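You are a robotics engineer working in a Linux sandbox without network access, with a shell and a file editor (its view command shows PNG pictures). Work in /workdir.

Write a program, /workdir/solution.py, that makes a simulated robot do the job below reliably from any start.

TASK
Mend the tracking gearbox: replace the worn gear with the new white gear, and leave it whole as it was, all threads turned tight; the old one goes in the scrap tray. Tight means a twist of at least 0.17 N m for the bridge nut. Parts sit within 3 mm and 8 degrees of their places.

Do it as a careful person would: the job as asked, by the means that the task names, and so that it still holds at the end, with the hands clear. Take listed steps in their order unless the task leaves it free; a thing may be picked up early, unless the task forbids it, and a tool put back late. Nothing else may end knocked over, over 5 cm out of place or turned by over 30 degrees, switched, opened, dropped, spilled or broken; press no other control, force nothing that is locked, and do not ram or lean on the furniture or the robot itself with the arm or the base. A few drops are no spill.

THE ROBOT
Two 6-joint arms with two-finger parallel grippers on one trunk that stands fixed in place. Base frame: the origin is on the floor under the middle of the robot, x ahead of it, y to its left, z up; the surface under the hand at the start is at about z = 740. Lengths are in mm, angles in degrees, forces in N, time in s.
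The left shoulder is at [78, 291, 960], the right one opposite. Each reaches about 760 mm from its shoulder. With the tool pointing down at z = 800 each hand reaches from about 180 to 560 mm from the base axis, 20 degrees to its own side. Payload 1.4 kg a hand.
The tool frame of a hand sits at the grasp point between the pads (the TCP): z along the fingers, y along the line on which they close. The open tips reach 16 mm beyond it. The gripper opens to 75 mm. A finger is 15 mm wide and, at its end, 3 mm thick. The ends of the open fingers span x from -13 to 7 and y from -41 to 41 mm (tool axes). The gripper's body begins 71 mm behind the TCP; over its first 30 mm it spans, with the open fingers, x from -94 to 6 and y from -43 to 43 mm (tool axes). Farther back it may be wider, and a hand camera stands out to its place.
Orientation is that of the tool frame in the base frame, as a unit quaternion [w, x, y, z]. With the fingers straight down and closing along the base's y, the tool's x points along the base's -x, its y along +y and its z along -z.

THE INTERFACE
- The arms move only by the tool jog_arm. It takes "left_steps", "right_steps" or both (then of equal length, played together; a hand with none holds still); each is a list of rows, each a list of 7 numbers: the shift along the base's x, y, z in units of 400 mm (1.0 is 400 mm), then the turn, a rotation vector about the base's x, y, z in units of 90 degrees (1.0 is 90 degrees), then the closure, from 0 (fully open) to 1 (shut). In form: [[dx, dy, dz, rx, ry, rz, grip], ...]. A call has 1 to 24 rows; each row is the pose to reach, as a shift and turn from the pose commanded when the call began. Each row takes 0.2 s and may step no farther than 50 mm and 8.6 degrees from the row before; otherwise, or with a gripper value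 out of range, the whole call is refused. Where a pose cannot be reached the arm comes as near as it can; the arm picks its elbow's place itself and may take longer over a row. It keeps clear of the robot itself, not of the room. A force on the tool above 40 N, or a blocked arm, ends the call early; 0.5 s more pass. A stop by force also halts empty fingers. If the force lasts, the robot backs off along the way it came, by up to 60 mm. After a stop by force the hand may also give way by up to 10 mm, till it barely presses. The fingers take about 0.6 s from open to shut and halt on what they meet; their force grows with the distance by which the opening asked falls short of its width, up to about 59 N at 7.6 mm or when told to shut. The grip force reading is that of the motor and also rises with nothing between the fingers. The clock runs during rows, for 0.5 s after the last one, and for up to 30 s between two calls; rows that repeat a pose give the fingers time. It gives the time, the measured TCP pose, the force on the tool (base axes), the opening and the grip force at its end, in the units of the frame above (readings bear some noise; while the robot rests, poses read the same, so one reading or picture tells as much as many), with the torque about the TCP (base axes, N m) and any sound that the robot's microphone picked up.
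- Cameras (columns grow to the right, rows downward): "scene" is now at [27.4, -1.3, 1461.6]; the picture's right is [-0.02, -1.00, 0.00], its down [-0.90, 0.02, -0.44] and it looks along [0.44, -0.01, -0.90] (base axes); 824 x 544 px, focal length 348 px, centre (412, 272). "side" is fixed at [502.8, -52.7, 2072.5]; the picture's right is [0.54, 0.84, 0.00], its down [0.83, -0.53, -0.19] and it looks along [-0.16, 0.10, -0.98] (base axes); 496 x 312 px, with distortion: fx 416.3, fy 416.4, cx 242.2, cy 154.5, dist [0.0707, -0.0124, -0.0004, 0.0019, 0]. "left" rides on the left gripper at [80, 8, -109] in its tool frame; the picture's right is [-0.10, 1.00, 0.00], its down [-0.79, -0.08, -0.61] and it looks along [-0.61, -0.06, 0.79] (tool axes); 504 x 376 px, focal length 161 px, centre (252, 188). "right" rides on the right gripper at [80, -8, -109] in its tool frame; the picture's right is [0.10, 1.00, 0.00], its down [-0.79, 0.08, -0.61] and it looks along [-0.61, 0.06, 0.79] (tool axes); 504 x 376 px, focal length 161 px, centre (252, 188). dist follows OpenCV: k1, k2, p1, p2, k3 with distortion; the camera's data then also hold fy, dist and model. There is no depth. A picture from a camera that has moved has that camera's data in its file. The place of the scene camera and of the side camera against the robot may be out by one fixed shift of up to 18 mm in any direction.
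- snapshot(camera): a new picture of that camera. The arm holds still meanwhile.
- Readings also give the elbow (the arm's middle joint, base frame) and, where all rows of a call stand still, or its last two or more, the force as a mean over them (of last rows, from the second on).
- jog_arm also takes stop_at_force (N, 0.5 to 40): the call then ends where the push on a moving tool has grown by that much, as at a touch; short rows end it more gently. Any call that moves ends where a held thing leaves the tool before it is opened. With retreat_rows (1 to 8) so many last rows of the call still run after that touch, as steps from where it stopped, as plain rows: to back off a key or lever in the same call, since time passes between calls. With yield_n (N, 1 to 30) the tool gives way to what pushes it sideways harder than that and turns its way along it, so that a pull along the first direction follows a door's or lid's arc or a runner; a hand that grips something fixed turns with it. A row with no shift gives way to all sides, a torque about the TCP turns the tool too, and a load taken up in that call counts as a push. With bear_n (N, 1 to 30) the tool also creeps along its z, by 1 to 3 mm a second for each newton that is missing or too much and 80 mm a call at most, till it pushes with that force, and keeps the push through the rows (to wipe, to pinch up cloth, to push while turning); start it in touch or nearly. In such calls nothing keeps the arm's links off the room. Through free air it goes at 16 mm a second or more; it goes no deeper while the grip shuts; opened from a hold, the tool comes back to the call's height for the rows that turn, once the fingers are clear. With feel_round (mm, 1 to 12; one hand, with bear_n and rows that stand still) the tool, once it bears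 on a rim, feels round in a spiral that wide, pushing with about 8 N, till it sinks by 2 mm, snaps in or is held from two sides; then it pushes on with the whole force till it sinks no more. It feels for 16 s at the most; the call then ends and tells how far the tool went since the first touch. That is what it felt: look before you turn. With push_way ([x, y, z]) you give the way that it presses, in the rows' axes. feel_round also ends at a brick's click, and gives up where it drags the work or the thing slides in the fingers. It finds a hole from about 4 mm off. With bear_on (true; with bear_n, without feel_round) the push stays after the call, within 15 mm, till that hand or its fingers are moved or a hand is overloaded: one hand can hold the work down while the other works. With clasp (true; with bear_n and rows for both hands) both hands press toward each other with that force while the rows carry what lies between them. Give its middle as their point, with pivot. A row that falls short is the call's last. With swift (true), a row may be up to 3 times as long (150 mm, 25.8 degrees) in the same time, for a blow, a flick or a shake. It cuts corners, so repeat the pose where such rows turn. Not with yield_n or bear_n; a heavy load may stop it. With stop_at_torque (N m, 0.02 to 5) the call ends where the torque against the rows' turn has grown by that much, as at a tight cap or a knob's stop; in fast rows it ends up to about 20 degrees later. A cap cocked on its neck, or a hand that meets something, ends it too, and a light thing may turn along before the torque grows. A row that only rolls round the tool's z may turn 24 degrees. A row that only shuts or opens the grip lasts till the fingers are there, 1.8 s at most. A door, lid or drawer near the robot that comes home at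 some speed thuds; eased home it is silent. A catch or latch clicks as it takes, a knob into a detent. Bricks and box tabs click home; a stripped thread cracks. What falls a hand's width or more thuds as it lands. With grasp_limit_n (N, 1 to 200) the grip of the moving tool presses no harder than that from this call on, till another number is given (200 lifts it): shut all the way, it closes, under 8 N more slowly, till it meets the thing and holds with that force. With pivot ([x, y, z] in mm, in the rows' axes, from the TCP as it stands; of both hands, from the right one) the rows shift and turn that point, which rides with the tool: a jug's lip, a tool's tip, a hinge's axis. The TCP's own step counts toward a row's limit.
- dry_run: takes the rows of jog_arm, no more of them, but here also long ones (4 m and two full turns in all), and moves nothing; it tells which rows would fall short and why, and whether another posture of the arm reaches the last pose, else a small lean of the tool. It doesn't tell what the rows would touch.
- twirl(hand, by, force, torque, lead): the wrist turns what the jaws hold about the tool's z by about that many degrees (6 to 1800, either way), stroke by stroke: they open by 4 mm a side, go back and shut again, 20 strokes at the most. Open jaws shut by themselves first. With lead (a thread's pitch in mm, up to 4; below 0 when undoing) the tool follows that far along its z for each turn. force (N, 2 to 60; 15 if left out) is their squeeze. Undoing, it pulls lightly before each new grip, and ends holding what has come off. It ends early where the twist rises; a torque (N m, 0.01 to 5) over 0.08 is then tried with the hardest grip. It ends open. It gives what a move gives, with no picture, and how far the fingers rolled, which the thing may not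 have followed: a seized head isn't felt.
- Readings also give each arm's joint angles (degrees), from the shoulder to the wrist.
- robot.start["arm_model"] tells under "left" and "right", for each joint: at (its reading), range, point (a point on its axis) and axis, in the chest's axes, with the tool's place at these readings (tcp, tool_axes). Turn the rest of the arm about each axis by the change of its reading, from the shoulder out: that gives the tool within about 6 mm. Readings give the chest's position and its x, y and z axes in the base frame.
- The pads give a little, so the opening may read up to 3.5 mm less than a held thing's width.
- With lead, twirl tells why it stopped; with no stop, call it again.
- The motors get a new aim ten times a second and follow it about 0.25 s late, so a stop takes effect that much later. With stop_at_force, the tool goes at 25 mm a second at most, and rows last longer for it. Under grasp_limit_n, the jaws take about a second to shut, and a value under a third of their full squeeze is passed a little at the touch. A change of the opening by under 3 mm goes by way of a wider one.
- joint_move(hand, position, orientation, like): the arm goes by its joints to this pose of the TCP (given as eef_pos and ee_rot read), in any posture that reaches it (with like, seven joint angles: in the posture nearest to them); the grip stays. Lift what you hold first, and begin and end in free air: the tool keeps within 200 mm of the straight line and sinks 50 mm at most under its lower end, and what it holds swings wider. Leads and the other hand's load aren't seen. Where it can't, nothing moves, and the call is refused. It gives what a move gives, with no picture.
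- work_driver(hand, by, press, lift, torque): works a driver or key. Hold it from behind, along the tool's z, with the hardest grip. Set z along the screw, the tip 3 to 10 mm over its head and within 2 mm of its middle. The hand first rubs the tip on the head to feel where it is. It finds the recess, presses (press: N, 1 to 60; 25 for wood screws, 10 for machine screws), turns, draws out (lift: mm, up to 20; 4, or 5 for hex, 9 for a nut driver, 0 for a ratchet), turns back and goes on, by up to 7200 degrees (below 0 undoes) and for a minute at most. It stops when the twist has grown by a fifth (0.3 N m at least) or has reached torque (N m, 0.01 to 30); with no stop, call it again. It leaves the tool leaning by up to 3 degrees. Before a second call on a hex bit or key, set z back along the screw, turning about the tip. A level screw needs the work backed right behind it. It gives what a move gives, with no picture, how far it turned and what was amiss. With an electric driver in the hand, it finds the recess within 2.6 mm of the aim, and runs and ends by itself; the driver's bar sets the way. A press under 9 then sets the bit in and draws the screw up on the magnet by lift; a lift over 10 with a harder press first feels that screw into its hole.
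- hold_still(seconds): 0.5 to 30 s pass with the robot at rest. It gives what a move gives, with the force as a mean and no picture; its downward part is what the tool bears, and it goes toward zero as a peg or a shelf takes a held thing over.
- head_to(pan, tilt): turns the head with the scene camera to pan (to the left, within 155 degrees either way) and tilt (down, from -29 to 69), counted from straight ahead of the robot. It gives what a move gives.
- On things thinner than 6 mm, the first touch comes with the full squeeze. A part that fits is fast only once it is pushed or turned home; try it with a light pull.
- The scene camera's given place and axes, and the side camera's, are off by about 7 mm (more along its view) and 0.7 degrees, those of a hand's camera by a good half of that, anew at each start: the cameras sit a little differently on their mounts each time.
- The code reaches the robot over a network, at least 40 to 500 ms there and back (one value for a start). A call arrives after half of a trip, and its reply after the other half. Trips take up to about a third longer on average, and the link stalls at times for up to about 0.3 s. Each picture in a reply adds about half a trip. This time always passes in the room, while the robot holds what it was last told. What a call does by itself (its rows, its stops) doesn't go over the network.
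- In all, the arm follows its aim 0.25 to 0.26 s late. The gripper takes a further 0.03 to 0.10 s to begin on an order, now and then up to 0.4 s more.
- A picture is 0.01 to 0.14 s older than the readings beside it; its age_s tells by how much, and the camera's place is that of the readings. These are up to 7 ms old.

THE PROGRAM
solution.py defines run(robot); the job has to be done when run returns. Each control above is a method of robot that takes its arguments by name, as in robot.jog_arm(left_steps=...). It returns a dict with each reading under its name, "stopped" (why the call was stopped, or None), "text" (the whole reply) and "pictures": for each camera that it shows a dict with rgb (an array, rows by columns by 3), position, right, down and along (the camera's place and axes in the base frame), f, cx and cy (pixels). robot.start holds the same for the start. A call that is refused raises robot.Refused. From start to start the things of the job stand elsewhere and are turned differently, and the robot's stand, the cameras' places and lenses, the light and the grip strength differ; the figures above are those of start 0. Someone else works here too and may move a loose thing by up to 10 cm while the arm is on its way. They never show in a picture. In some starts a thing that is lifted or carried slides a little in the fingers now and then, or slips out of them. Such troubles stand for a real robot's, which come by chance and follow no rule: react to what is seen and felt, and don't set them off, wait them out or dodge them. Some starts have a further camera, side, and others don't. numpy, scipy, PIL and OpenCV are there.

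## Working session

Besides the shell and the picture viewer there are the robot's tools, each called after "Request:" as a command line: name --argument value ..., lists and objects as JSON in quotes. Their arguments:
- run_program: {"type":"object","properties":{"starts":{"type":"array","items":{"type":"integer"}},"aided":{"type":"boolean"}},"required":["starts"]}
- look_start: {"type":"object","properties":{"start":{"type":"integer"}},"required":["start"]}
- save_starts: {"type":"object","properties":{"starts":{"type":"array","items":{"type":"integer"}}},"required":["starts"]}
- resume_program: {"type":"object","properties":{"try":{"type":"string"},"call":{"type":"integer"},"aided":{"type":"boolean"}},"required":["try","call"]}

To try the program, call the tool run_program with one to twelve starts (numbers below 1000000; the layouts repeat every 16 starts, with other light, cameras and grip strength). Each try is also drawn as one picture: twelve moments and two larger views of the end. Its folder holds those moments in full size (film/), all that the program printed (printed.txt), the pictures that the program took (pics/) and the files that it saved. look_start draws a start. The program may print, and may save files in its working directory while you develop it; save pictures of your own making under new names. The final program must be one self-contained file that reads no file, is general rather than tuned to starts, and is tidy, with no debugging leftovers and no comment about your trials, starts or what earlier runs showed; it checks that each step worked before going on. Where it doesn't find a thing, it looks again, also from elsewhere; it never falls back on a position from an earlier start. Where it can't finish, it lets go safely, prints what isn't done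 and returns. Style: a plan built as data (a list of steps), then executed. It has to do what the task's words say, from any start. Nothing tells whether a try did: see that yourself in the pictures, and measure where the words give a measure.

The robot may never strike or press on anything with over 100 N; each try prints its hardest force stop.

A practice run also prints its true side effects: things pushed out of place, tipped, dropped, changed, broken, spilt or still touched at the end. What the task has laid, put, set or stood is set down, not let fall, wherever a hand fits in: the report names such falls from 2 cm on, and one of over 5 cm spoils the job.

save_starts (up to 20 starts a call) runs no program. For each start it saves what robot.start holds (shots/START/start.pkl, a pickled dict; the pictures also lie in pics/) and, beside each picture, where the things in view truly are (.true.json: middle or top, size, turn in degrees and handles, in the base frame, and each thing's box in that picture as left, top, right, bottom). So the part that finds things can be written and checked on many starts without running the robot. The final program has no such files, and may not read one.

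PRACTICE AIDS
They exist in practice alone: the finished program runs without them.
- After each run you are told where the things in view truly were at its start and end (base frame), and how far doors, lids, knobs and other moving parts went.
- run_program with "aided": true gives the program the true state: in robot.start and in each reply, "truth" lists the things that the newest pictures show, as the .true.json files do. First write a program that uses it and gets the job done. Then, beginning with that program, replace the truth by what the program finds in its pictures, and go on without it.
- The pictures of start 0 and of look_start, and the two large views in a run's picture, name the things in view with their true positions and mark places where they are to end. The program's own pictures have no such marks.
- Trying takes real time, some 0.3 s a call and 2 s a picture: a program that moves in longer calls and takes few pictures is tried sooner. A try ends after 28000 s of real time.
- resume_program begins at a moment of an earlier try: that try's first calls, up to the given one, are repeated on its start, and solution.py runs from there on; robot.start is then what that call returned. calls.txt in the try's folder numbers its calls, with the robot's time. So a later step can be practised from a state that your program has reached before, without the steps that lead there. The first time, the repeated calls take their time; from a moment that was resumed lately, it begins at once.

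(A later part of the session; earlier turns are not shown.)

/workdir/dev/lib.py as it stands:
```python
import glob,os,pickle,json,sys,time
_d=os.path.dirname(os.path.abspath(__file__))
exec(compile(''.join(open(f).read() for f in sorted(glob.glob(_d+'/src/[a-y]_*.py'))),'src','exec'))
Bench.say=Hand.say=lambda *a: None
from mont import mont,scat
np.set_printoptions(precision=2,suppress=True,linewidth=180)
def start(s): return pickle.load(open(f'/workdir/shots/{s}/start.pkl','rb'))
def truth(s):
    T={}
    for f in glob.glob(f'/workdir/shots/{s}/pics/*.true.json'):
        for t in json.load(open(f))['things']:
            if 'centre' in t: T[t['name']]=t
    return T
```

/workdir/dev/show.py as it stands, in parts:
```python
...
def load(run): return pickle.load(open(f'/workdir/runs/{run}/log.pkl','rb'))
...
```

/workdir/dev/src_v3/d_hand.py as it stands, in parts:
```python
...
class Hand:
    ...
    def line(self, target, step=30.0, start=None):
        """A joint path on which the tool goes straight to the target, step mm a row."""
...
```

```bash
cd /workdir/runs; show(){ awk -v a=$2 -v b=$3 '($1>=a && $1<=b) || ($1=="NOTE" && $2>=a && $2<=b) || ($1=="TROUBLE" && $2>=a && $2<=b)' 013_start$1/trace.txt | grep -v "^MARK" | cut -c1-190; }; show 23 376 392; echo; show 23 550 566; echo; show 29 488 512;
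```

```text
  378 true  132 0.98 [-0.8  0.8  0.5 -0.2  0.  -0.3] L gap 36.8 Fz 2 Mz 0.00 | chassis moved [0. 0. 0.] yaw 0 tilt 0
  378 flipped plate 0.84 L gap 36.8 Fz 2 Mz 0.00 | true [-83   1   3] yaw -90 tilt 0 err [ 0.4 -0.3  0.1] mytilt 0.0
  378 confirm plate True 1.0 L gap 36.8 Fz 2 Mz 0.00 | true [-83   1   3] yaw -90 tilt 0 err [ 0.4 -0.4  0.1] mytilt 0.0
  378 reach plate [  0.6  -0.4 -36.4  -0.1  -0.   -0. ] L gap 36.8 Fz 2 Mz 0.00 | true [-83   1   3] yaw -90 tilt 0 err [ 0.4 -0.4  0.1] mytilt 0.0
  381 true  68 0.81 [-0.  -0.7 -0.   0.1  0.   0.2] L gap 36.8 Fz 3 Mz -0.02 | chassis moved [0. 0. 0.] yaw 0 tilt 0
  381 flipped plate 0.83 L gap 36.8 Fz 3 Mz -0.02 | true [-83   1   3] yaw -90 tilt 0 err [ 0.4 -0.4  0.1] mytilt 0.0
  381 confirm plate True 1.0 L gap 36.8 Fz 3 Mz -0.02 | true [-83   1   3] yaw -90 tilt 0 err [ 0.5 -0.6  0. ] mytilt 0.1
  381 reach plate [ 0.9 -0.5 -0.6 -0.1 -0.1 -0.1] L gap 36.8 Fz 3 Mz -0.02 | true [-83   1   3] yaw -90 tilt 0 err [ 0.5 -0.6  0. ] mytilt 0.1
   NOTE 383 stopped in row 13 (left hand): the held thing left the tool; the commanded pose is now the measured one
TROUBLE 383 Trouble('the plate is not between the fingers')
  390 review  264 0.85 [ 0.5 -0.2  0.2  0.  -0.2  0. ] L gap 14.0 Fz 0 Mz -0.04 | chassis moved [0. 0. 0.] yaw 0 tilt 0
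  390 confirm tray True 0.96 L gap 14.0 Fz 0 Mz -0.04 | true [  55 -230   12] yaw -90 tilt 0 err [ 0.7 -0.7  0.3] mytilt 0.0
  390 confirm worn gear True 0.87 L gap 14.0 Fz 0 Mz -0.04 | true [  56 -232   13] yaw -107 tilt 0 err [1.7 0.3 0. ] mytilt 0.1
  390 flipped plate 0.81 L gap 14.0 Fz 0 Mz -0.04 | unknown; true [(array([-83.,   1.,   3.]), 0)]
  390 confirm plate True 1.0 L gap 14.0 Fz 0 Mz -0.04 | true [-83   1   3] yaw -90 tilt 0 err [ 0.4 -0.  -0.2] mytilt 0.1
  390 confirm right nut True 0.71 L gap 14.0 Fz 0 Mz -0.04 | true [-106 -159    7] yaw 32 tilt 0 err [-0.2  0.5  0.4] mytilt 0.0
  390 confirm left nut True 0.73 L gap 14.0 Fz 0 Mz -0.04 | true [-46 178   7] yaw 60 tilt 0 err [-0.5 -0.6  0.4] mytilt 0.0

  552 true  147 0.73 [ 1.3 -0.1 -1.8  0.1 -0.3 -0.2] L gap 37.2 Fz 1 Mz -0.01 | chassis moved [0. 0. 0.] yaw 0 tilt 0
  552 confirm right nut True 0.89 L gap 37.2 Fz 1 Mz -0.01 | true [-106 -158    7] yaw 32 tilt 0 err [ 0.1 -0.4  0.5] mytilt 0.0
  552 reach right nut [  1.1   2.  -36.6   0.3  -0.6  -0. ] L gap 37.2 Fz 1 Mz -0.01 | true [-106 -158    7] yaw 32 tilt 0 err [ 0.1 -0.4  0.5] mytilt 0.0
  555 true  97 0.67 [ 0.2 -0.4 -0.3  0.  -0.  -0. ] L gap 37.2 Fz 2 Mz 0.02 | chassis moved [0. 0. 0.] yaw 0 tilt 0
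  555 confirm right nut True 0.93 L gap 37.2 Fz 2 Mz 0.02 | true [-106 -158    7] yaw 32 tilt 0 err [ 1.1 -0.7  0.4] mytilt 0.0
  555 reach right nut [ 0.9 -0.6 -0.5  0.   0.1 -0.1] L gap 37.2 Fz 2 Mz 0.02 | true [-106 -158    7] yaw 32 tilt 0 err [ 1.1 -0.7  0.4] mytilt 0.0
   NOTE 557 stopped in row 12 (left hand): the held thing left the tool; the commanded pose is now the measured one
TROUBLE 557 Trouble('the right nut is not between the fingers')
  563 review  369 0.9 [ 0.5  0.2  0.1 -0.   0.1  0.3] L gap 14.0 Fz 2 Mz 0.01 | chassis moved [0. 0. 0.] yaw 0 tilt 0
  563 confirm tray True 1.0 L gap 14.0 Fz 2 Mz 0.01 | true [  55 -230   12] yaw -90 tilt 0 err [-0.3 -1.3  0.3] mytilt 0.0
  563 confirm worn gear True 0.87 L gap 14.0 Fz 2 Mz 0.01 | true [  56 -231   13] yaw -107 tilt 0 err [ 0.5 -1.1 -0. ] mytilt 0.1
  563 confirm right nut True 0.73 L gap 14.0 Fz 2 Mz 0.01 | true [-102 -155    7] yaw 29 tilt 0 err [-1.3 -0.4  0.4] mytilt 0.0
  566 true  144 0.68 [ 0.2 -0.9 -1.2  0.1 -0.2 -0.2] L gap 37.0 Fz 1 Mz 0.00 | chassis moved [0. 0. 0.] yaw 0 tilt 0
  566 confirm right nut True 0.93 L gap 37.0 Fz 1 Mz 0.00 | true [-102 -155    7] yaw 29 tilt 0 err [ 0.7 -0.7  0.5] mytilt 0.0
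  566 reach right nut [  4.    1.4 -36.4   0.4  -0.3   0.1] L gap 37.0 Fz 1 Mz 0.00 | true [-102 -155    7] yaw 29 tilt 0 err [ 0.7 -0.7  0.5] mytilt 0.0

  488 home [-0.3  0.8  2.   0.3 -0.2 -0. ]
  489 true  125 0.89 [-0.3  1.5 -0.1 -0.1  0.4  0.1] L gap 36.7 Fz 2 Mz -0.04 | chassis moved [1. 0. 0.] yaw 0 tilt 0
  489 confirm left nut True 0.82 L gap 36.7 Fz 2 Mz -0.04 | true [-24 198   7] yaw 60 tilt 0 err [ 1.  -0.3  0.4] mytilt 0.0
  489 reach left nut [ 0.4 -2.  -2.  -0.3  0.2 -0.1] L gap 36.7 Fz 2 Mz -0.04 | true [-24 198   7] yaw 60 tilt 0 err [ 1.  -0.3  0.4] mytilt 0.0
  491 home [ 0.2  0.1  0.5 -0.2  0.1  0.1]
  492 true  114 0.84 [-0.   0.7 -0.2 -0.2  0.3 -0.1] L gap 36.7 Fz 2 Mz -0.05 | chassis moved [1. 0. 0.] yaw 0 tilt 0
  492 confirm left nut True 0.82 L gap 36.7 Fz 2 Mz -0.05 | true [-24 198   7] yaw 60 tilt 0 err [0.7 0.3 0.6] mytilt 0.0
  492 reach left nut [-0.6  0.3 -0.3  0.2 -0.1 -0.1] L gap 36.7 Fz 2 Mz -0.05 | true [-24 198   7] yaw 60 tilt 0 err [0.7 0.3 0.6] mytilt 0.0
   NOTE 494 stopped in row 11 (left hand): the held thing left the tool; the commanded pose is now the measured one
TROUBLE 494 Trouble('the left nut is not between the fingers')
  500 review  274 0.9 [ 0.4 -0.2  0.  -0.   0.   0.3] L gap 14.0 Fz 1 Mz 0.06 | chassis moved [1. 0. 0.] yaw 0 tilt 0
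  500 confirm tray True 0.98 L gap 14.0 Fz 1 Mz 0.06 | true [   8 -238   12] yaw 23 tilt 0 err [-0.9 -0.7  0.2] mytilt 0.0
  500 confirm worn gear True 0.87 L gap 14.0 Fz 1 Mz 0.06 | true [   7 -238   13] yaw -115 tilt 0 err [ 0.7 -1.5 -0. ] mytilt 0.1
  500 confirm right nut True 0.58 L gap 14.0 Fz 1 Mz 0.06 | true [ -83 -161    7] yaw 48 tilt 0 err [-1.2 -0.   0.4] mytilt 0.0
  500 confirm left nut True 0.73 L gap 14.0 Fz 1 Mz 0.06 | true [-27 217  13] yaw -1 tilt 90 err [ 5.1  5.  -5.6] mytilt 0.0
  503 true  188 0.88 [-0.3  1.3  0.8  0.1  0.5  0.2] L gap 37.1 Fz 2 Mz -0.06 | chassis moved [1. 0. 0.] yaw 0 tilt 0
  503 confirm left nut False 0.45 L gap 37.1 Fz 2 Mz -0.06 | true [-27 217  13] yaw -1 tilt 90 err [ 5.1  5.  -5.6] mytilt 0.0
  503 confirm left nut False 0.35 L gap 37.1 Fz 2 Mz -0.06 | true [-27 217  13] yaw -1 tilt 90 err [ 5.1  5.  -5.6] mytilt 0.0
  503 confirm left nut False 0.0 L gap 37.1 Fz 2 Mz -0.06 | true [-27 217  13] yaw -1 tilt 90 err [ 5.1  5.  -5.6] mytilt 0.0
  503 confirm left nut False 0.49 L gap 37.1 Fz 2 Mz -0.06 | true [-27 217  13] yaw -1 tilt 90 err [ 5.1  5.  -5.6] mytilt 0.0
TROUBLE 503 Trouble('the left nut is not where it was')
  509 review  273 0.9 [ 0.4 -0.2  0.  -0.   0.   0.3] L gap 51.1 Fz 1 Mz 0.02 | chassis moved [1. 0. 0.] yaw 0 tilt 0
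  509 confirm tray True 0.98 L gap 51.1 Fz 1 Mz 0.02 | true [   8 -238   12] yaw 23 tilt 0 err [-1.  -0.6  0.2] mytilt 0.0
  509 confirm worn gear True 0.85 L gap 51.1 Fz 1 Mz 0.02 | true [   7 -238   13] yaw -115 tilt 0 err [ 0.5 -1.4 -0. ] mytilt 0.1
  509 confirm right nut True 0.57 L gap 51.1 Fz 1 Mz 0.02 | true [ -83 -161    7] yaw 48 tilt 0 err [-1.2  0.1  0.4] mytilt 0.0
  509 confirm left nut True 0.68 L gap 51.1 Fz 1 Mz 0.02 | true [-27 217  13] yaw -1 tilt 90 err [ 5.3  5.  -5.6] mytilt 0.0
  512 true  252 0.83 [-0.3  1.2  0.  -0.1  0.3  0.2] L gap 37.1 Fz 2 Mz -0.02 | chassis moved [1. 0. 0.] yaw 0 tilt 0
  512 confirm left nut False 0.5 L gap 37.1 Fz 2 Mz -0.02 | true [-27 217  13] yaw -1 tilt 90 err [ 5.3  5.  -5.6] mytilt 0.0
  512 confirm left nut False 0.0 L gap 37.1 Fz 2 Mz -0.02 | true [-27 217  13] yaw -1 tilt 90 err [ 5.3  5.  -5.6] mytilt 0.0
  512 confirm left nut False 0.0 L gap 37.1 Fz 2 Mz -0.02 | true [-27 217  13] yaw -1 tilt 90 err [ 5.3  5.  -5.6] mytilt 0.0
  512 confirm left nut False 0.47 L gap 37.1 Fz 2 Mz -0.02 | true [-27 217  13] yaw -1 tilt 90 err [ 5.3  5.  -5.6] mytilt 0.0
TROUBLE 512 Trouble('the left nut is not where it was')
```

```bash
cd /workdir/runs; show(){ awk -v a=$2 -v b=$3 '($1>=a && $1<=b) || ($1=="NOTE" && $2>=a && $2<=b) || ($1=="TROUBLE" && $2>=a && $2<=b)' 013_start$1/trace.txt | grep -v "^MARK" | grep -v "confirm tray\|confirm worn" | cut -c1-190; }; show 31 548 575; echo; show 32 558 610;
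```

```text
  548 torque left nut 12.0 12.57 L gap 23.6 Fz 1 Mz 0.05 | true [  0 105  85] yaw 10 tilt 0 err [-0.   0.  -0.5] mytilt 0.0
  549 torque left nut 8.0 8.45 L gap 23.6 Fz 2 Mz 0.06 | true [  0 105  85] yaw 5 tilt 0 err [-0.   0.  -0.5] mytilt 0.0
  550 torque left nut 4.0 4.41 L gap 23.6 Fz 2 Mz 0.06 | true [  0 105  85] yaw 1 tilt 0 err [-0.   0.  -0.5] mytilt 0.0
  551 torque left nut 0.0 0.69 L gap 23.6 Fz 3 Mz 0.07 | true [  0 105  84] yaw -2 tilt 0 err [-0.   0.   0.5] mytilt 0.0
  552 torque left nut -4.0 -3.21 L gap 23.6 Fz 1 Mz 0.08 | true [  0 105  84] yaw -6 tilt 0 err [-0.   0.   0.5] mytilt 0.0
  553 torque left nut -8.0 -7.24 L gap 23.6 Fz 1 Mz 0.08 | true [  0 105  84] yaw -10 tilt 0 err [-0.   0.   0.4] mytilt 0.0
  554 torque left nut -12.0 -11.27 L gap 23.6 Fz 3 Mz 0.10 | true [  0 105  84] yaw -14 tilt 0 err [-0.   0.   0.4] mytilt 0.0
  555 torque left nut -16.0 -15.4 L gap 23.6 Fz 0 Mz 0.09 | true [  0 105  84] yaw -19 tilt 0 err [-0.   0.   0.4] mytilt 0.0
  556 torque left nut -20.0 -19.39 L gap 23.6 Fz 1 Mz 0.07 | true [  0 105  84] yaw -23 tilt 0 err [-0.   0.   0.4] mytilt 0.0
  557 torque left nut -24.0 -22.89 L gap 23.6 Fz -0 Mz 0.14 | true [  0 105  84] yaw -26 tilt 0 err [-0.   0.   0.4] mytilt 0.0
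  558 torque left nut -28.0 -27.29 L gap 23.6 Fz 1 Mz 0.11 | true [  0 105  84] yaw -30 tilt 0 err [-0.   0.   0.4] mytilt 0.0
  562 true  250 0.87 [-0.2 -0.3  0.   0.2 -0.2 -0.1] L gap 37.7 Fz -0 Mz -0.03 | chassis moved [1. 0. 0.] yaw 0 tilt 0
  562 on pin left nut 0.82 [-0.2 -0.  -0.3  0.  -0.  -0. ] L gap 37.7 Fz -0 Mz -0.03 | true [  0 105  84] yaw -31 tilt 0 err [-0.   0.   0.4] mytilt 0.0
   NOTE 563 stopped in row 17 (left hand): the torque grew by the amount asked; the commanded pose is now the measured one
  563 stroke left nut -0.28 False L gap 0.0 Fz -1 Mz 0.00 | true [  0 105  84] yaw -68 tilt 0 err [-0.   0.   0.4] mytilt 0.0
TROUBLE 563 Trouble('the left nut is not between the fingers')
  569 review  270 0.87 [ 0.8  0.6  0.  -0.1  0.1  0.3] L gap 14.0 Fz 2 Mz 0.07 | chassis moved [1. 0. 0.] yaw 0 tilt 0
  569 confirm right nut True 0.73 L gap 14.0 Fz 2 Mz 0.07 | true [ -93 -142    7] yaw 53 tilt 0 err [-0.6  0.   0.4] mytilt 0.0
  569 confirm left nut True 1.0 L gap 14.0 Fz 2 Mz 0.07 | true [ -1 105  84] yaw -68 tilt 0 err [ 54.9  14.6 -76.6] mytilt 0.0
  572 true  121 0.85 [ 1.2  0.3  0.5  0.1 -0.3  0.1] L gap 37.0 Fz 2 Mz -0.03 | chassis moved [1. 0. 0.] yaw 0 tilt 0
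  572 confirm left nut False 0.0 L gap 37.0 Fz 2 Mz -0.03 | true [ -1 105  84] yaw -68 tilt 0 err [ 54.9  14.6 -76.6] mytilt 0.0
  572 confirm left nut False 0.27 L gap 37.0 Fz 2 Mz -0.03 | true [ -1 105  84] yaw -68 tilt 0 err [ 54.9  14.6 -76.6] mytilt 0.0
  572 confirm left nut False 0.0 L gap 37.0 Fz 2 Mz -0.03 | true [ -1 105  84] yaw -68 tilt 0 err [ 54.9  14.6 -76.6] mytilt 0.0
  572 confirm left nut False 0.0 L gap 37.0 Fz 2 Mz -0.03 | true [ -1 105  84] yaw -68 tilt 0 err [ 54.9  14.6 -76.6] mytilt 0.0
TROUBLE 572 Trouble('the left nut is not where it was')

  558 torque left nut -16.0 -15.19 L gap 23.0 Fz -0 Mz 0.12 | true [  1 105  84] yaw -43 tilt 0 err [-1.  -0.   0.4] mytilt 0.0
  559 torque left nut -20.0 -19.08 L gap 23.0 Fz -0 Mz 0.08 | true [  1 105  84] yaw -47 tilt 0 err [-1.  -0.   0.4] mytilt 0.0
  560 torque left nut -24.0 -22.66 L gap 23.0 Fz -0 Mz 0.14 | true [  1 105  84] yaw -50 tilt 0 err [-1.  -0.   0.4] mytilt 0.0
  561 torque left nut -28.0 -26.36 L gap 23.0 Fz 0 Mz 0.14 | true [  1 105  84] yaw -54 tilt 0 err [-1.  -0.   0.4] mytilt 0.0
  564 true  240 0.95 [-0.4 -1.5 -0.1  0.1 -0.4 -0.2] L gap 38.1 Fz -1 Mz -0.02 | chassis moved [0. 0. 0.] yaw 0 tilt 0
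  564 on pin left nut 0.85 [-0.5 -0.  -0.2 -0.  -0.  -0. ] L gap 38.1 Fz -1 Mz -0.02 | true [  1 105  84] yaw -54 tilt 0 err [-1.  -0.   0.4] mytilt 0.0
   NOTE 565 stopped in row 17 (left hand): the held thing left the tool; the commanded pose is now the measured one
  565 stroke left nut -0.33 False L gap 0.0 Fz 0 Mz -0.01 | true [  0 105  84] yaw -88 tilt 0 err [-0.  -0.   0.4] mytilt 0.0
TROUBLE 565 Trouble('the left nut is not between the fingers')
  571 review  393 0.94 [-0.1  0.9  0.1  0.   0.1  0.2] L gap 14.1 Fz 1 Mz -0.03 | chassis moved [0. 1. 0.] yaw 0 tilt 0
  571 confirm right nut True 0.81 L gap 14.1 Fz 1 Mz -0.03 | true [ -93 -160    7] yaw 31 tilt 0 err [-0.1  0.8  0.4] mytilt 0.0
  571 confirm left nut True 0.81 L gap 14.1 Fz 1 Mz -0.03 | true [ -93 -160    7] yaw 31 tilt 0 err [-0.2  0.8  0.4] mytilt 0.0
  575 true  152 0.83 [ 1.   0.2 -1.6  0.2 -0.3 -0.3] L gap 37.1 Fz 0 Mz -0.01 | chassis moved [0. 1. 0.] yaw 0 tilt 0
  575 confirm left nut True 0.81 L gap 37.1 Fz 0 Mz -0.01 | true [ -93 -160    7] yaw 31 tilt 0 err [0.1 0.1 0.4] mytilt 0.0
  575 reach left nut [  0.5  -2.5 -35.1  -0.1  -0.1  -0. ] L gap 37.1 Fz 0 Mz -0.01 | true [ -93 -160    7] yaw 31 tilt 0 err [0.1 0.1 0.4] mytilt 0.0
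  580 home [ 0.1  0.9  1.6  0.1 -0.2 -0. ]
  581 true  99 0.66 [-0.1  2.2  1.3  0.6  0.4 -0.2] L gap 37.1 Fz 2 Mz -0.02 | chassis moved [0. 1. 0.] yaw 0 tilt 0
  581 confirm left nut True 0.86 L gap 37.1 Fz 2 Mz -0.02 | true [ -93 -160    7] yaw 31 tilt 0 err [-0.8 -0.5  0.4] mytilt 0.0
  581 reach left nut [-1.6 -2.9 -2.4 -0.3  0.1 -0. ] L gap 37.1 Fz 2 Mz -0.02 | true [ -93 -160    7] yaw 31 tilt 0 err [-0.8 -0.5  0.4] mytilt 0.0
  583 home [ 0.9 -0.5  0.3 -0.1 -0.2  0.2]
  584 true  99 0.67 [-1.   1.2  0.9  0.6  0.5 -0.1] L gap 37.1 Fz 1 Mz -0.02 | chassis moved [0. 1. 0.] yaw 0 tilt 0
  584 confirm left nut True 0.93 L gap 37.1 Fz 1 Mz -0.02 | true [ -93 -160    7] yaw 31 tilt 0 err [-0.9 -0.1  0.4] mytilt 0.0
  584 reach left nut [-1.   0.4 -0.5 -0.   0.2 -0.2] L gap 37.1 Fz 1 Mz -0.02 | true [ -93 -160    7] yaw 31 tilt 0 err [-0.9 -0.1  0.4] mytilt 0.0
  588 hold left nut 0.64 [ 0.1  0.  -0.   0.  -0.1 -0. ] 0.64 [-0.1  0.   0.1  0.  -1.6 -0. ] L gap 23.7 Fz -3 Mz 0.02 | true [ -93 -159  124] yaw 31 tilt 1 err [-0.2 -0.6 -0.6] mytilt 0.7
  588 true  201 0.85 [ 1.4 -0.2 -1.6  0.1 -0.2 -0. ] L gap 23.7 Fz -3 Mz 0.02 | chassis moved [0. 1. 0.] yaw 0 tilt 0
  593 hold left nut 0.77 [-0.  0.  0. -0.  0.  0.] 0.77 [ 0.4 -0.  -0.4 -0.   1.9  0. ] L gap 23.7 Fz 1 Mz 0.03 | true [ -1 106 116] yaw 5 tilt 0 err [ 0.2 -1.  -0.2] mytilt 0.1
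  593 true  239 0.88 [-1.1  0.1  0.1  0.2 -0.6  0. ] L gap 23.7 Fz 1 Mz 0.03 | chassis moved [0. 1. 0.] yaw 0 tilt 0
  596 hold left nut 0.89 [ 0.1 -0.   0.  -0.   0.   0. ] 0.89 [-0.3 -0.   0.6 -0.   1.8  0. ] L gap 23.7 Fz 1 Mz 0.05 | true [ -1 105 102] yaw 4 tilt 1 err [ 0.2 -0.4 -0.4] mytilt 0.3
  596 true  246 0.94 [-0.5 -0.8  0.1 -0.  -0.6 -0.1] L gap 23.7 Fz 1 Mz 0.05 | chassis moved [0. 1. 0.] yaw 0 tilt 0
  599 home [-1.   0.  -0.5 -0.1  0.3  0.1]
  601 home [-0.8 -0.2 -0.2 -0.   0.3  0.1]
  603 home [ 0.3 -0.1  0.1 -0.1 -0.2 -0.1]
  603 aimed left nut L gap 23.7 Fz 1 Mz -0.05 | true [  0 106 101] yaw 4 tilt 0 err [ 0.3 -1.2 -0.5] mytilt 0.2
  604 slide left nut 6.0 13.86 [ 0.8 -0.1  7.9  0.  -0.1  0.2] L gap 23.7 Fz 8 Mz -0.05 | true [  1 106  99] yaw 5 tilt 0 err [ 0.1 -1.3 -0.7] mytilt 0.3
  606 slide left nut 6.0 13.98 [ 3.3 -0.9  8.  -0.2 -0.8 -0. ] L gap 23.7 Fz 7 Mz 0.08 | true [  4 104  99] yaw 4 tilt 0 err [-0.2 -0.1 -0.6] mytilt 1.0
  608 slide left nut 6.0 14.03 [ 3.2  0.2  8.  -0.1 -0.6  0.1] L gap 23.7 Fz 7 Mz -0.03 | true [  4 106  99] yaw 5 tilt 0 err [-0.3 -1.  -0.6] mytilt 0.8
  609 slide left nut 22.0 22.79 [ 1.6 -0.1  0.8  0.1 -0.   0. ] L gap 23.7 Fz -2 Mz -0.04 | true [  6 106 109] yaw 5 tilt 0 err [-0.7 -1.1 -1.8] mytilt 0.9
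```

```bash
cd /workdir/dev; cat > t20.py <<'EOF'
from show import *
import sys
run=sys.argv[1]; a,b=int(sys.argv[2]),int(sys.argv[3]); side=sys.argv[4] if len(sys.argv)>4 else 'left'
L=load(run)
for n,name,kw,r in L['log']:
    if a<=n<=b:
        if name=='snapshot': print(n,name); continue
        rows=kw.get(side+'_steps')
        print(n,name,{k:v for k,v in kw.items() if 'steps' not in k},'rows',len(rows) if rows else '', 't %.1f'%r['time'],'pos',r[side+'_eef_pos'],'gap',r[side+'_finger_gap'],'gf',r[side+'_gripper_force'],'F',r[side+'_force'],'M',r[side+'_moment'], r['stopped'] and r['stopped'][:30])
        if rows and len(sys.argv)>5:
            for x in rows: print('     ',np.round(np.array(x)*[400,400,400,90,90,90,1],2))
        T=[t for t in r.get('truth') or [] if 'nut' in t['name'] and 'centre' in t]
EOF
python3 t20.py 013_start20 177 186 left; python3 t20.py 013_start20 185 185 left v;  python3 t20.py 013_start27 200 205 left; python3 t20.py 013_start23 382 384 left v;  python3 t20.py 013_start23 556 557 left;  python3 t20.py 013_start29 493 494 left
```

```text
177 jog_arm {'swift': True} rows 11 t 292.9 pos [476.9, 210.5, 853.9] gap 23.4 gf 55.2 F [5.8, -0.7, 1.1] M [-0.25, -0.45, -0.09] None
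178 jog_arm {'swift': True} rows 12 t 296.2 pos [476.6, 213.6, 853.2] gap 37.4 gf 0.1 F [-0.9, 0.1, -1.2] M [-0.05, -0.09, 0.05] None
179 hold_still {'seconds': 0.5} rows  t 297.4 pos [476.7, 213.8, 853.4] gap 37.4 gf 0.1 F [1.8, -1.3, -1.6] M [0.02, -0.05, -0.02] None
180 snapshot
181 jog_arm {'swift': True} rows 11 t 300.8 pos [476.7, 210.9, 852.8] gap 23.5 gf 55.6 F [1.2, 0.5, 0.0] M [-0.06, -0.05, -0.04] None
182 jog_arm {'swift': True} rows 12 t 304.5 pos [476.7, 213.9, 852.5] gap 37.4 gf 0.1 F [-0.4, -0.9, -1.0] M [0.04, -0.08, 0.03] None
183 hold_still {'seconds': 0.5} rows  t 305.6 pos [476.6, 213.6, 852.6] gap 37.4 gf 0.0 F [2.3, -0.9, -0.6] M [0.06, -0.04, 0.03] None
184 snapshot
185 jog_arm {'swift': True} rows 7 t 308.4 pos [492.6, 205.1, 859.6] gap 0.0 gf 41.8 F [-2.7, 0.0, -0.4] M [-0.03, -0.05, 0.01] stopped in row 7 (left hand): 
186 jog_arm {} rows 2 t 309.7 pos [492.1, 204.8, 859.5] gap 14.1 gf 0.0 F [-1.4, -0.3, 0.2] M [-0.03, -0.06, 0.01] None
185 jog_arm {'swift': True} rows 7 t 308.4 pos [492.6, 205.1, 859.6] gap 0.0 gf 41.8 F [-2.7, 0.0, -0.4] M [-0.03, -0.05, 0.01] stopped in row 7 (left hand): 
      [ 2.96 -1.2  -3.7   0.26  0.22  0.18  0.5 ]
      [ 2.96 -1.2  -3.7   0.26  0.22  0.18  1.  ]
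      [ 4.71 -0.94 -4.2  -0.34 -0.   20.58  1.  ]
      [ 4.7   0.49 -4.37 -1.    0.21 40.76  1.  ]
      [ 4.46  0.34 -4.58 -1.75  0.46 60.74  1.  ]
      [ 4.35  0.17 -4.75 -2.51  0.7  80.72  1.  ]
      [  4.38   0.02  -4.51  -3.32   0.91 100.67   1.  ]
200 jog_arm {'swift': True} rows 12 t 303.9 pos [525.4, 168.7, 848.8] gap 37.4 gf 0.1 F [10.6, -2.8, -0.4] M [0.02, 0.04, 0.04] None
201 hold_still {'seconds': 0.5} rows  t 305.0 pos [525.2, 168.8, 848.5] gap 37.4 gf 0.0 F [4.8, -1.1, -1.2] M [-0.01, 0.05, 0.0] None
202 hold_still {'seconds': 0.5} rows  t 306.1 pos [525.2, 168.8, 848.5] gap 37.4 gf 0.0 F [5.8, -1.6, -0.8] M [0.02, 0.02, 0.0] None
203 snapshot
204 jog_arm {'swift': True} rows 7 t 308.6 pos [541.5, 158.5, 850.4] gap 0.0 gf 40.7 F [4.3, -1.8, 0.4] M [-0.05, -0.01, 0.04] stopped in row 7 (left hand): 
205 jog_arm {} rows 2 t 309.8 pos [540.0, 158.1, 854.3] gap 14.0 gf 0.0 F [-3.7, 1.6, -1.4] M [-0.02, -0.05, 0.01] None
382 jog_arm {} rows 1 t 557.0 pos [339.4, 161.3, 766.3] gap 23.0 gf 55.1 F [1.4, -0.4, 3.9] M [0.07, 0.04, -0.01] None
      [0. 0. 0. 0. 0. 0. 1.]
383 jog_arm {} rows 21 t 560.1 pos [342.1, 162.1, 833.3] gap 0.0 gf 42.4 F [-0.5, -0.9, 0.0] M [0.01, 0.0, 0.02] stopped in row 13 (left hand):
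      [ 7.65 -2.7  14.71 -0.7  -1.37  0.05  1.  ]
      [ 7.68 -2.56 20.65 -0.7  -1.37  0.06  1.  ]
      [ 8.12 -1.57 26.59 -0.7  -1.37  0.23  1.  ]
      [ 8.35 -1.43 32.54 -0.69 -1.42 -0.01  1.  ]
      [ 8.37 -1.28 38.48 -0.69 -1.41 -0.01  1.  ]
      [ 8.4  -1.14 44.42 -0.69 -1.41 -0.    1.  ]
      [ 8.42 -1.   50.35 -0.69 -1.41  0.01  1.  ]
      [ 8.44 -0.85 56.29 -0.69 -1.41  0.01  1.  ]
      [ 8.46 -0.71 62.23 -0.68 -1.4   0.02  1.  ]
      [ 8.49 -0.56 68.17 -0.68 -1.4   0.03  1.  ]
      [ 8.51 -0.42 74.1  -0.68 -1.4   0.04  1.  ]
      [ 8.53 -0.27 80.04 -0.68 -1.4   0.04  1.  ]
      [ 8.55 -0.13 85.97 -0.68 -1.4   0.05  1.  ]
      [ 8.57  0.01 91.9  -0.67 -1.39  0.06  1.  ]
      [ 8.59  0.16 97.83 -0.67 -1.39  0.07  1.  ]
      [  8.6    0.31 103.77  -0.67  -1.39   0.07   1.  ]
      [  8.62   0.45 109.7   -0.67  -1.39   0.08   1.  ]
      [  8.64   0.6  115.62  -0.66  -1.39   0.09   1.  ]
      [  8.66   0.74 121.55  -0.66  -1.38   0.1    1.  ]
      [  8.67   0.89 127.48  -0.66  -1.38   0.1    1.  ]
      [  8.69   1.03 133.4   -0.66  -1.38   0.11   1.  ]
384 jog_arm {} rows 2 t 561.3 pos [341.8, 162.2, 832.9] gap 14.0 gf 0.0 F [2.2, -1.1, 0.0] M [-0.01, 0.01, 0.0] None
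      [0. 0. 0. 0. 0. 0. 1.]
      [0.   0.   0.   0.   0.   0.   0.81]
556 jog_arm {} rows 1 t 833.0 pos [314.4, -0.7, 772.7] gap 23.6 gf 55.3 F [-0.7, 0.2, 1.1] M [0.0, 0.06, 0.01] None
557 jog_arm {} rows 21 t 835.8 pos [317.7, -0.6, 830.5] gap 0.0 gf 40.6 F [1.0, 0.0, -0.1] M [0.0, -0.01, -0.01] stopped in row 12 (left hand):
493 jog_arm {} rows 1 t 756.2 pos [400.2, 257.3, 767.8] gap 23.4 gf 57.1 F [1.5, 0.5, 2.3] M [-0.01, 0.06, -0.03] None
494 jog_arm {} rows 21 t 758.9 pos [403.5, 258.0, 818.9] gap 0.0 gf 43.8 F [0.6, 0.1, 1.0] M [0.01, 0.03, 0.03] stopped in row 11 (left hand):
```

```bash
cd /workdir/runs; python3 - <<'EOF'
import re,glob
for f in sorted(glob.glob('013_start*/trace.txt')):
    print(f[:11]); on=False; line=''
    for l in open(f):
        if l.startswith('MARK') and ('put the left nut on' in l or 'put the right nut on' in l): on=True; line=''
        elif l.startswith('MARK') and 'tight' in l: on=False; print('   ',line[-330:]); line=''
        elif on:
            m=re.match(r'\s+(\d+) stroke \w+ nut (\S+) (\w+) . gap (\S+) Fz \S+ Mz (\S+).*yaw (\S+)',l)
            if m and float(m[2])<1.0: line+=' S(%s %s y%s M%s)'%(m[2],m[3][0],m[6],m[5])
            m=re.match(r'\s+(\d+) torque \w+ nut (\S+) \S+ . gap (\S+) Fz \S+ Mz (\S+).*yaw (\S+)',l)
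            if m: line+=(' [' if m[2]=='24.0' else ' ')+'%d'%round(100*float(m[4]))+('@'+m[5] if m[2] in('20.0','-28.0') else '')+('|' if m[2]=='20.0' else ''); last=m[5]
    if line: print('   X',line[-330:])
EOF
```

```text
013_start19
     S(0.45 T y142 M0.09) S(0.1 F y15 M-0.08) [4 3@15| 4 8 5 5 5 8 9 7 11 9 12 15@-32 S(-0.04 F y-35 M-0.01) [6 2@-35| 14 21 30 36 37
     S(0.7 T y-72 M0.06) S(0.37 T y169 M0.07) S(0.06 F y58 M-0.02) [5 2@58| 11 7 8 14 9 9 16 19 22 24 30 32@16 S(-0.37 F y-3 M-0.02)
013_start20
013_start23
     S(0.59 F y-3 M0.01) [1 1@-3| 8 6 3 7 5 7 4 7 5 7 8 10@-50 S(-0.08 F y115 M-0.10) [2 1@115| 30 37
     S(0.45 T y160 M0.10) S(0.37 F y130 M-0.03) [7 6@130| 6 9 8 10 7 6 7 5 9 5 7 6@82 S(-0.1 F y-37 M0.01) [3 3@-37| 37 36
013_start25
     S(0.44 T y139 M0.08) S(0.42 F y132 M-0.04) [2 4@132| 7 6 8 5 2 4 7 5 8 6 7 2@85 S(0.28 F y82 M-0.01) [3 1@83| 4 10 7 5 12 5 5 6 7 5 9 10@34 S(-0.13 F y-64 M-0.04) [1 4@-63| 48 66
     S(0.46 T y-111 M0.05) S(0.4 F y-132 M-0.04) [3 2@-132| 2 7 6 6 5 7 4 7 8 12 10 2@180 S(-0.07 F y57 M-0.08) [4 5@57| 43 42
013_start26
     S(0.45 T y138 M0.05) S(0.43 F y130 M-0.03) [5 4@130| 5 8 6 5 6 6 6 8 9 9 7 7@83 S(-0.18 F y-77 M-0.08) [0 6@-77| 52 67
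     S(0.45 T y-91 M0.11) S(0.21 F y-179 M-0.07) [2 1@-179| 8 7 8 8 7 7 8 6 10 10 5 7@132 S(0.04 F y120 M-0.02) [3 4@120| 15 11 12 12 15 14 24 22 30 36 36
013_start27
013_start28
     S(0.45 T y138 M0.03) S(0.4 F y120 M-0.05) [5 6@120| 6 9 9 8 7 4 8 6 7 3 7 6@73 S(-0.01 F y-25 M-0.09) [0 1@-25| 9 12 21 26 25 33 40
     S(0.46 T y-60 M0.09) S(0.45 F y-62 M-0.01) [0 4@-62| 8 6 6 8 4 7 8 6 7 5 8 4@-110 S(0.3 F y-115 M-0.05) [4 5@-115| 10 11 5 6 5 5 6 5 6 7 6 9@-162 S(0.15 F y-170 M-0.05) [0 2@-170| 7 7 8 7 6 5 6 5 5 7 10 9@141 S(-0.01 F y135 M-0.05) [1 0@135| 10 13 16 16 22 30 36
013_start29
013_start30
     S(0.45 T y142 M0.05) S(0.16 F y36 M0.03) [4 0@36| 7 8 7 8 6 6 9 6 7 8 6 8@-12 S(-0.48 F y-69 M-0.08) [2 2@-69| 43 62
     S(0.46 T y-23 M0.06) S(0.15 F y-137 M-0.05) [4 5@-137| 6 9 6 5 6 7 5 6 7 10 12 8@177 S(-0.12 F y141 M-0.08) [1 8@141| 47 59
013_start31
     S(0.46 T y142 M0.09) S(0.11 F y17 M0.01) [3 4@17| 5 5 6 6 7 8 8 10 9 7 14 11@-30 S(-0.28 F y-68 M0.00)
013_start32
     [1 0@91| 9 7 4 9 11 10 6 6 7 6 7 8@42 [0 0@67| 1 6 6 8 8 9 6 8 8 11 6 4@19 S(0.5 T y140 M0.03) S(0.3 F y69 M-0.04) [0 2@69| 7 3 8 7 6 8 9 9 6 9 10 7@21 S(0.09 F y-8 M-0.05) [3 3@-8| 8 6 6 4 12 8 5 13 12 8 14 14@-54 S(-0.33 F y-88 M-0.01)
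013_start37
     S(0.46 T y110 M0.13) S(0.0 F y-56 M-0.05) [3 3@-56| 7 5 6 8 12 10 13 15 18 22 31 38@-102
     [4 4@-94| 6 3 5 1 2 5 3 2 5 5 7 2@-141 S(0.88 T y99 M0.05) S(0.32 T y-101 M0.12) S(0.02 F y150 M-0.04) [2 6@149| 7 9 6 11 12 20 25 27 32 38
```

```bash
cd /workdir/dev; cat src/a_geometry.py | sed -n 1,93p; sed -n 120,200p src/b_models.py
```

```text
"""Replace the worn gear of the tracking gearbox.

Everything is measured against the gearbox itself: a model of it is fitted to
the hand cameras' pictures, which tells where the fingers truly are. Lengths
are in mm; angles are in radians unless a name or a comment says degrees.
"""
from collections import Counter, namedtuple

import cv2
import numpy as np
from scipy.optimize import least_squares
from scipy.spatial.transform import Rotation

UP = np.array([0.0, 0.0, 1.0])


class Trouble(Exception):
    """A step did not work."""


# ---------------------------------------------------------------- geometry

def turn(vector):
    return cv2.Rodrigues(np.array(vector, float))[0]


def turn_of(matrix):
    return Rotation.from_matrix(matrix).as_rotvec()


def pose(rotation=np.eye(3), place=(0, 0, 0)):
    out = np.eye(4)
    out[:3, :3], out[:3, 3] = rotation, place
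    return out


def shift(x=0.0, y=0.0, z=0.0):
    return pose(place=(x, y, z))


def inverse(frame):
    return pose(frame[:3, :3].T, -frame[:3, :3].T @ frame[:3, 3])


def apply(frame, points):
    return np.asarray(points, float) @ frame[:3, :3].T + frame[:3, 3]


def twist(step, about=np.zeros(3)):
    """The motion that shifts a point by step[:3] and turns round it by step[3:]."""
    rotation = turn(step[3:])
    return pose(rotation, about - rotation @ about + step[:3])


def difference(to, start):
    """Shift of the origin and turn from one frame to another."""
    return np.r_[to[:3, 3] - start[:3, 3], turn_of(to[:3, :3] @ start[:3, :3].T)]


def moved(frame, step):
    return twist(step, frame[:3, 3]) @ frame


def skew(v):
    return np.array([[0, -v[2], v[1]], [v[2], 0, -v[0]], [-v[1], v[0], 0]])


def carry(lever):
    """Maps a small shift and turn at one point to those at that point plus lever."""
    out = np.eye(6)
    out[:3, 3:] = -skew(lever)
    return out


def heading(frame):
    return np.arctan2(frame[1, 1], frame[0, 1]) - np.pi / 2


def tilt(frame):
    return np.arccos(np.clip(frame[2, 2], -1, 1))


def level(frame):
    """The same frame, stood upright by the shortest turn."""
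    axis = np.cross(frame[:3, 2], UP)
    return moved(frame, np.r_[0, 0, 0, axis * tilt(frame) / max(np.linalg.norm(axis), 1e-9)])


def pointing_down(yaw, lean):
    """Tool axes for a yaw and a lean about the closing line, both in degrees."""
    return turn(np.radians(yaw) * UP) @ turn([0, -np.radians(lean), 0]) @ np.diag([-1.0, 1.0, -1.0])


    middle = np.array([solid.x, solid.y, (solid.low + solid.high) / 2])
    half = np.array([solid.a, solid.b, (solid.high - solid.low) / 2])
    eye = eye - middle
    rows = []

    def straight(centre, reach, outward):
        count = max(1, int(2 * np.linalg.norm(reach) / spacing))
        rows.append(segment(middle + centre - reach, middle + centre + reach, outward, count))

    if not solid.round:
        axes = np.eye(3)
        for i, j, k in ((0, 1, 2), (0, 2, 1), (1, 2, 0)):
            for si, sj in ((-1, -1), (-1, 1), (1, -1), (1, 1)):
                if (si * eye[i] > half[i]) != (sj * eye[j] > half[j]):
                    outward = si * axes[i] + sj * axes[j]
                    straight(outward * half, axes[k] * half[k], outward)
        return np.vstack(rows)
    angles = np.linspace(0, 2 * np.pi, max(16, int(9 * solid.a / spacing)), endpoint=False)
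    radial = np.c_[np.cos(angles), np.sin(angles), 0 * angles]
    around = np.cross(UP, radial)
    if solid.edges == "top":
        return np.hstack([middle + radial * solid.a + half[2] * UP, around, radial])
    for end in (-1, 1):
        shown = (radial @ eye > solid.a) != (end * eye[2] > half[2])
        rows.append(np.hstack([middle + radial * solid.a + end * half[2] * UP, around, radial + end * UP])[shown])
    distance = np.hypot(eye[0], eye[1])
    if distance > 1.2 * solid.a:
        for side in (-1, 1):
            angle = np.arctan2(eye[1], eye[0]) + side * np.arccos(solid.a / distance)
            outward = np.array([np.cos(angle), np.sin(angle), 0])
            straight(outward * solid.a, half[2] * UP, outward)
    return np.vstack(rows)


# ---------------------------------------------------------------- shape of the hand (tool frame)

TIP = 15.0


def finger_back(z):
    return -8.5 - 0.87 * np.maximum(12.5 - z, 0)


def finger_thickness(z):
    return 2.8 + 0.18 * (14 - z) + 0.24 * np.maximum(-13.5 - z, 0)


def finger_edges(gap):
    """The edges of the two fingers that the hand's own camera sees."""
    g = gap / 2
    one = np.vstack([
        segment((6, g + 2.7, 13), (6, g + 7.3, -12.5), (0, 1, 0), 14),
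        segment((6, g + 8.2, -14.5), (6, g + 21.5, -46.5), (0, 1, 0), 20),
        segment((6, g + 0.3, 14.25), (6, g + 2.5, 14.25), (0, 0, 1), 3),
        segment((4, g - 0.2, 14), (-7, g - 0.2, 14), (0, -1, 0), 5),
        segment((-10.5, g + 0.2, 10.4), (-22, g + 0.35, -2.7), (0, -1, 0), 9)])
    return np.vstack([one, one * np.tile([1, -1, 1], 3)])


def hand_hulls(gap):
    """Corner points of convex pieces that together cover the hand as its camera sees it."""
    hulls = [[(x, y, z) for x in (7, -60) for y in (-75, 75) for z in (-58, -105)]]
    for side in (-1, 1):
        for heights in ((14.3, -13.5), (-13.5, -72)):
            hulls.append([(x, side * (gap / 2 + y), z) for z in heights
                          for x in (6, finger_back(z)) for y in (0, finger_thickness(z))])
    return hulls


def hand_points(gap):
    """Points on the fingers, the gripper's body and the camera, to test for clearance."""
    points = [(x, side * (gap / 2 + y), z) for z in np.arange(TIP, -60, -5) for side in (-1, 1)
              for x in np.linspace(finger_back(z), 7, int(-finger_back(z) / 6) + 2)
              for y in (0, finger_thickness(z))]
    points += [(x, y, -60) for x in np.linspace(-94, 6, 11) for y in np.linspace(-60, 60, 13)]
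    points += [(80 + x, y, -109 + z) for x in (-18, 0, 18) for y in (-24, -12, 0, 12, 24) for z in (-18, 0, 18)]
    return np.array(points)
```

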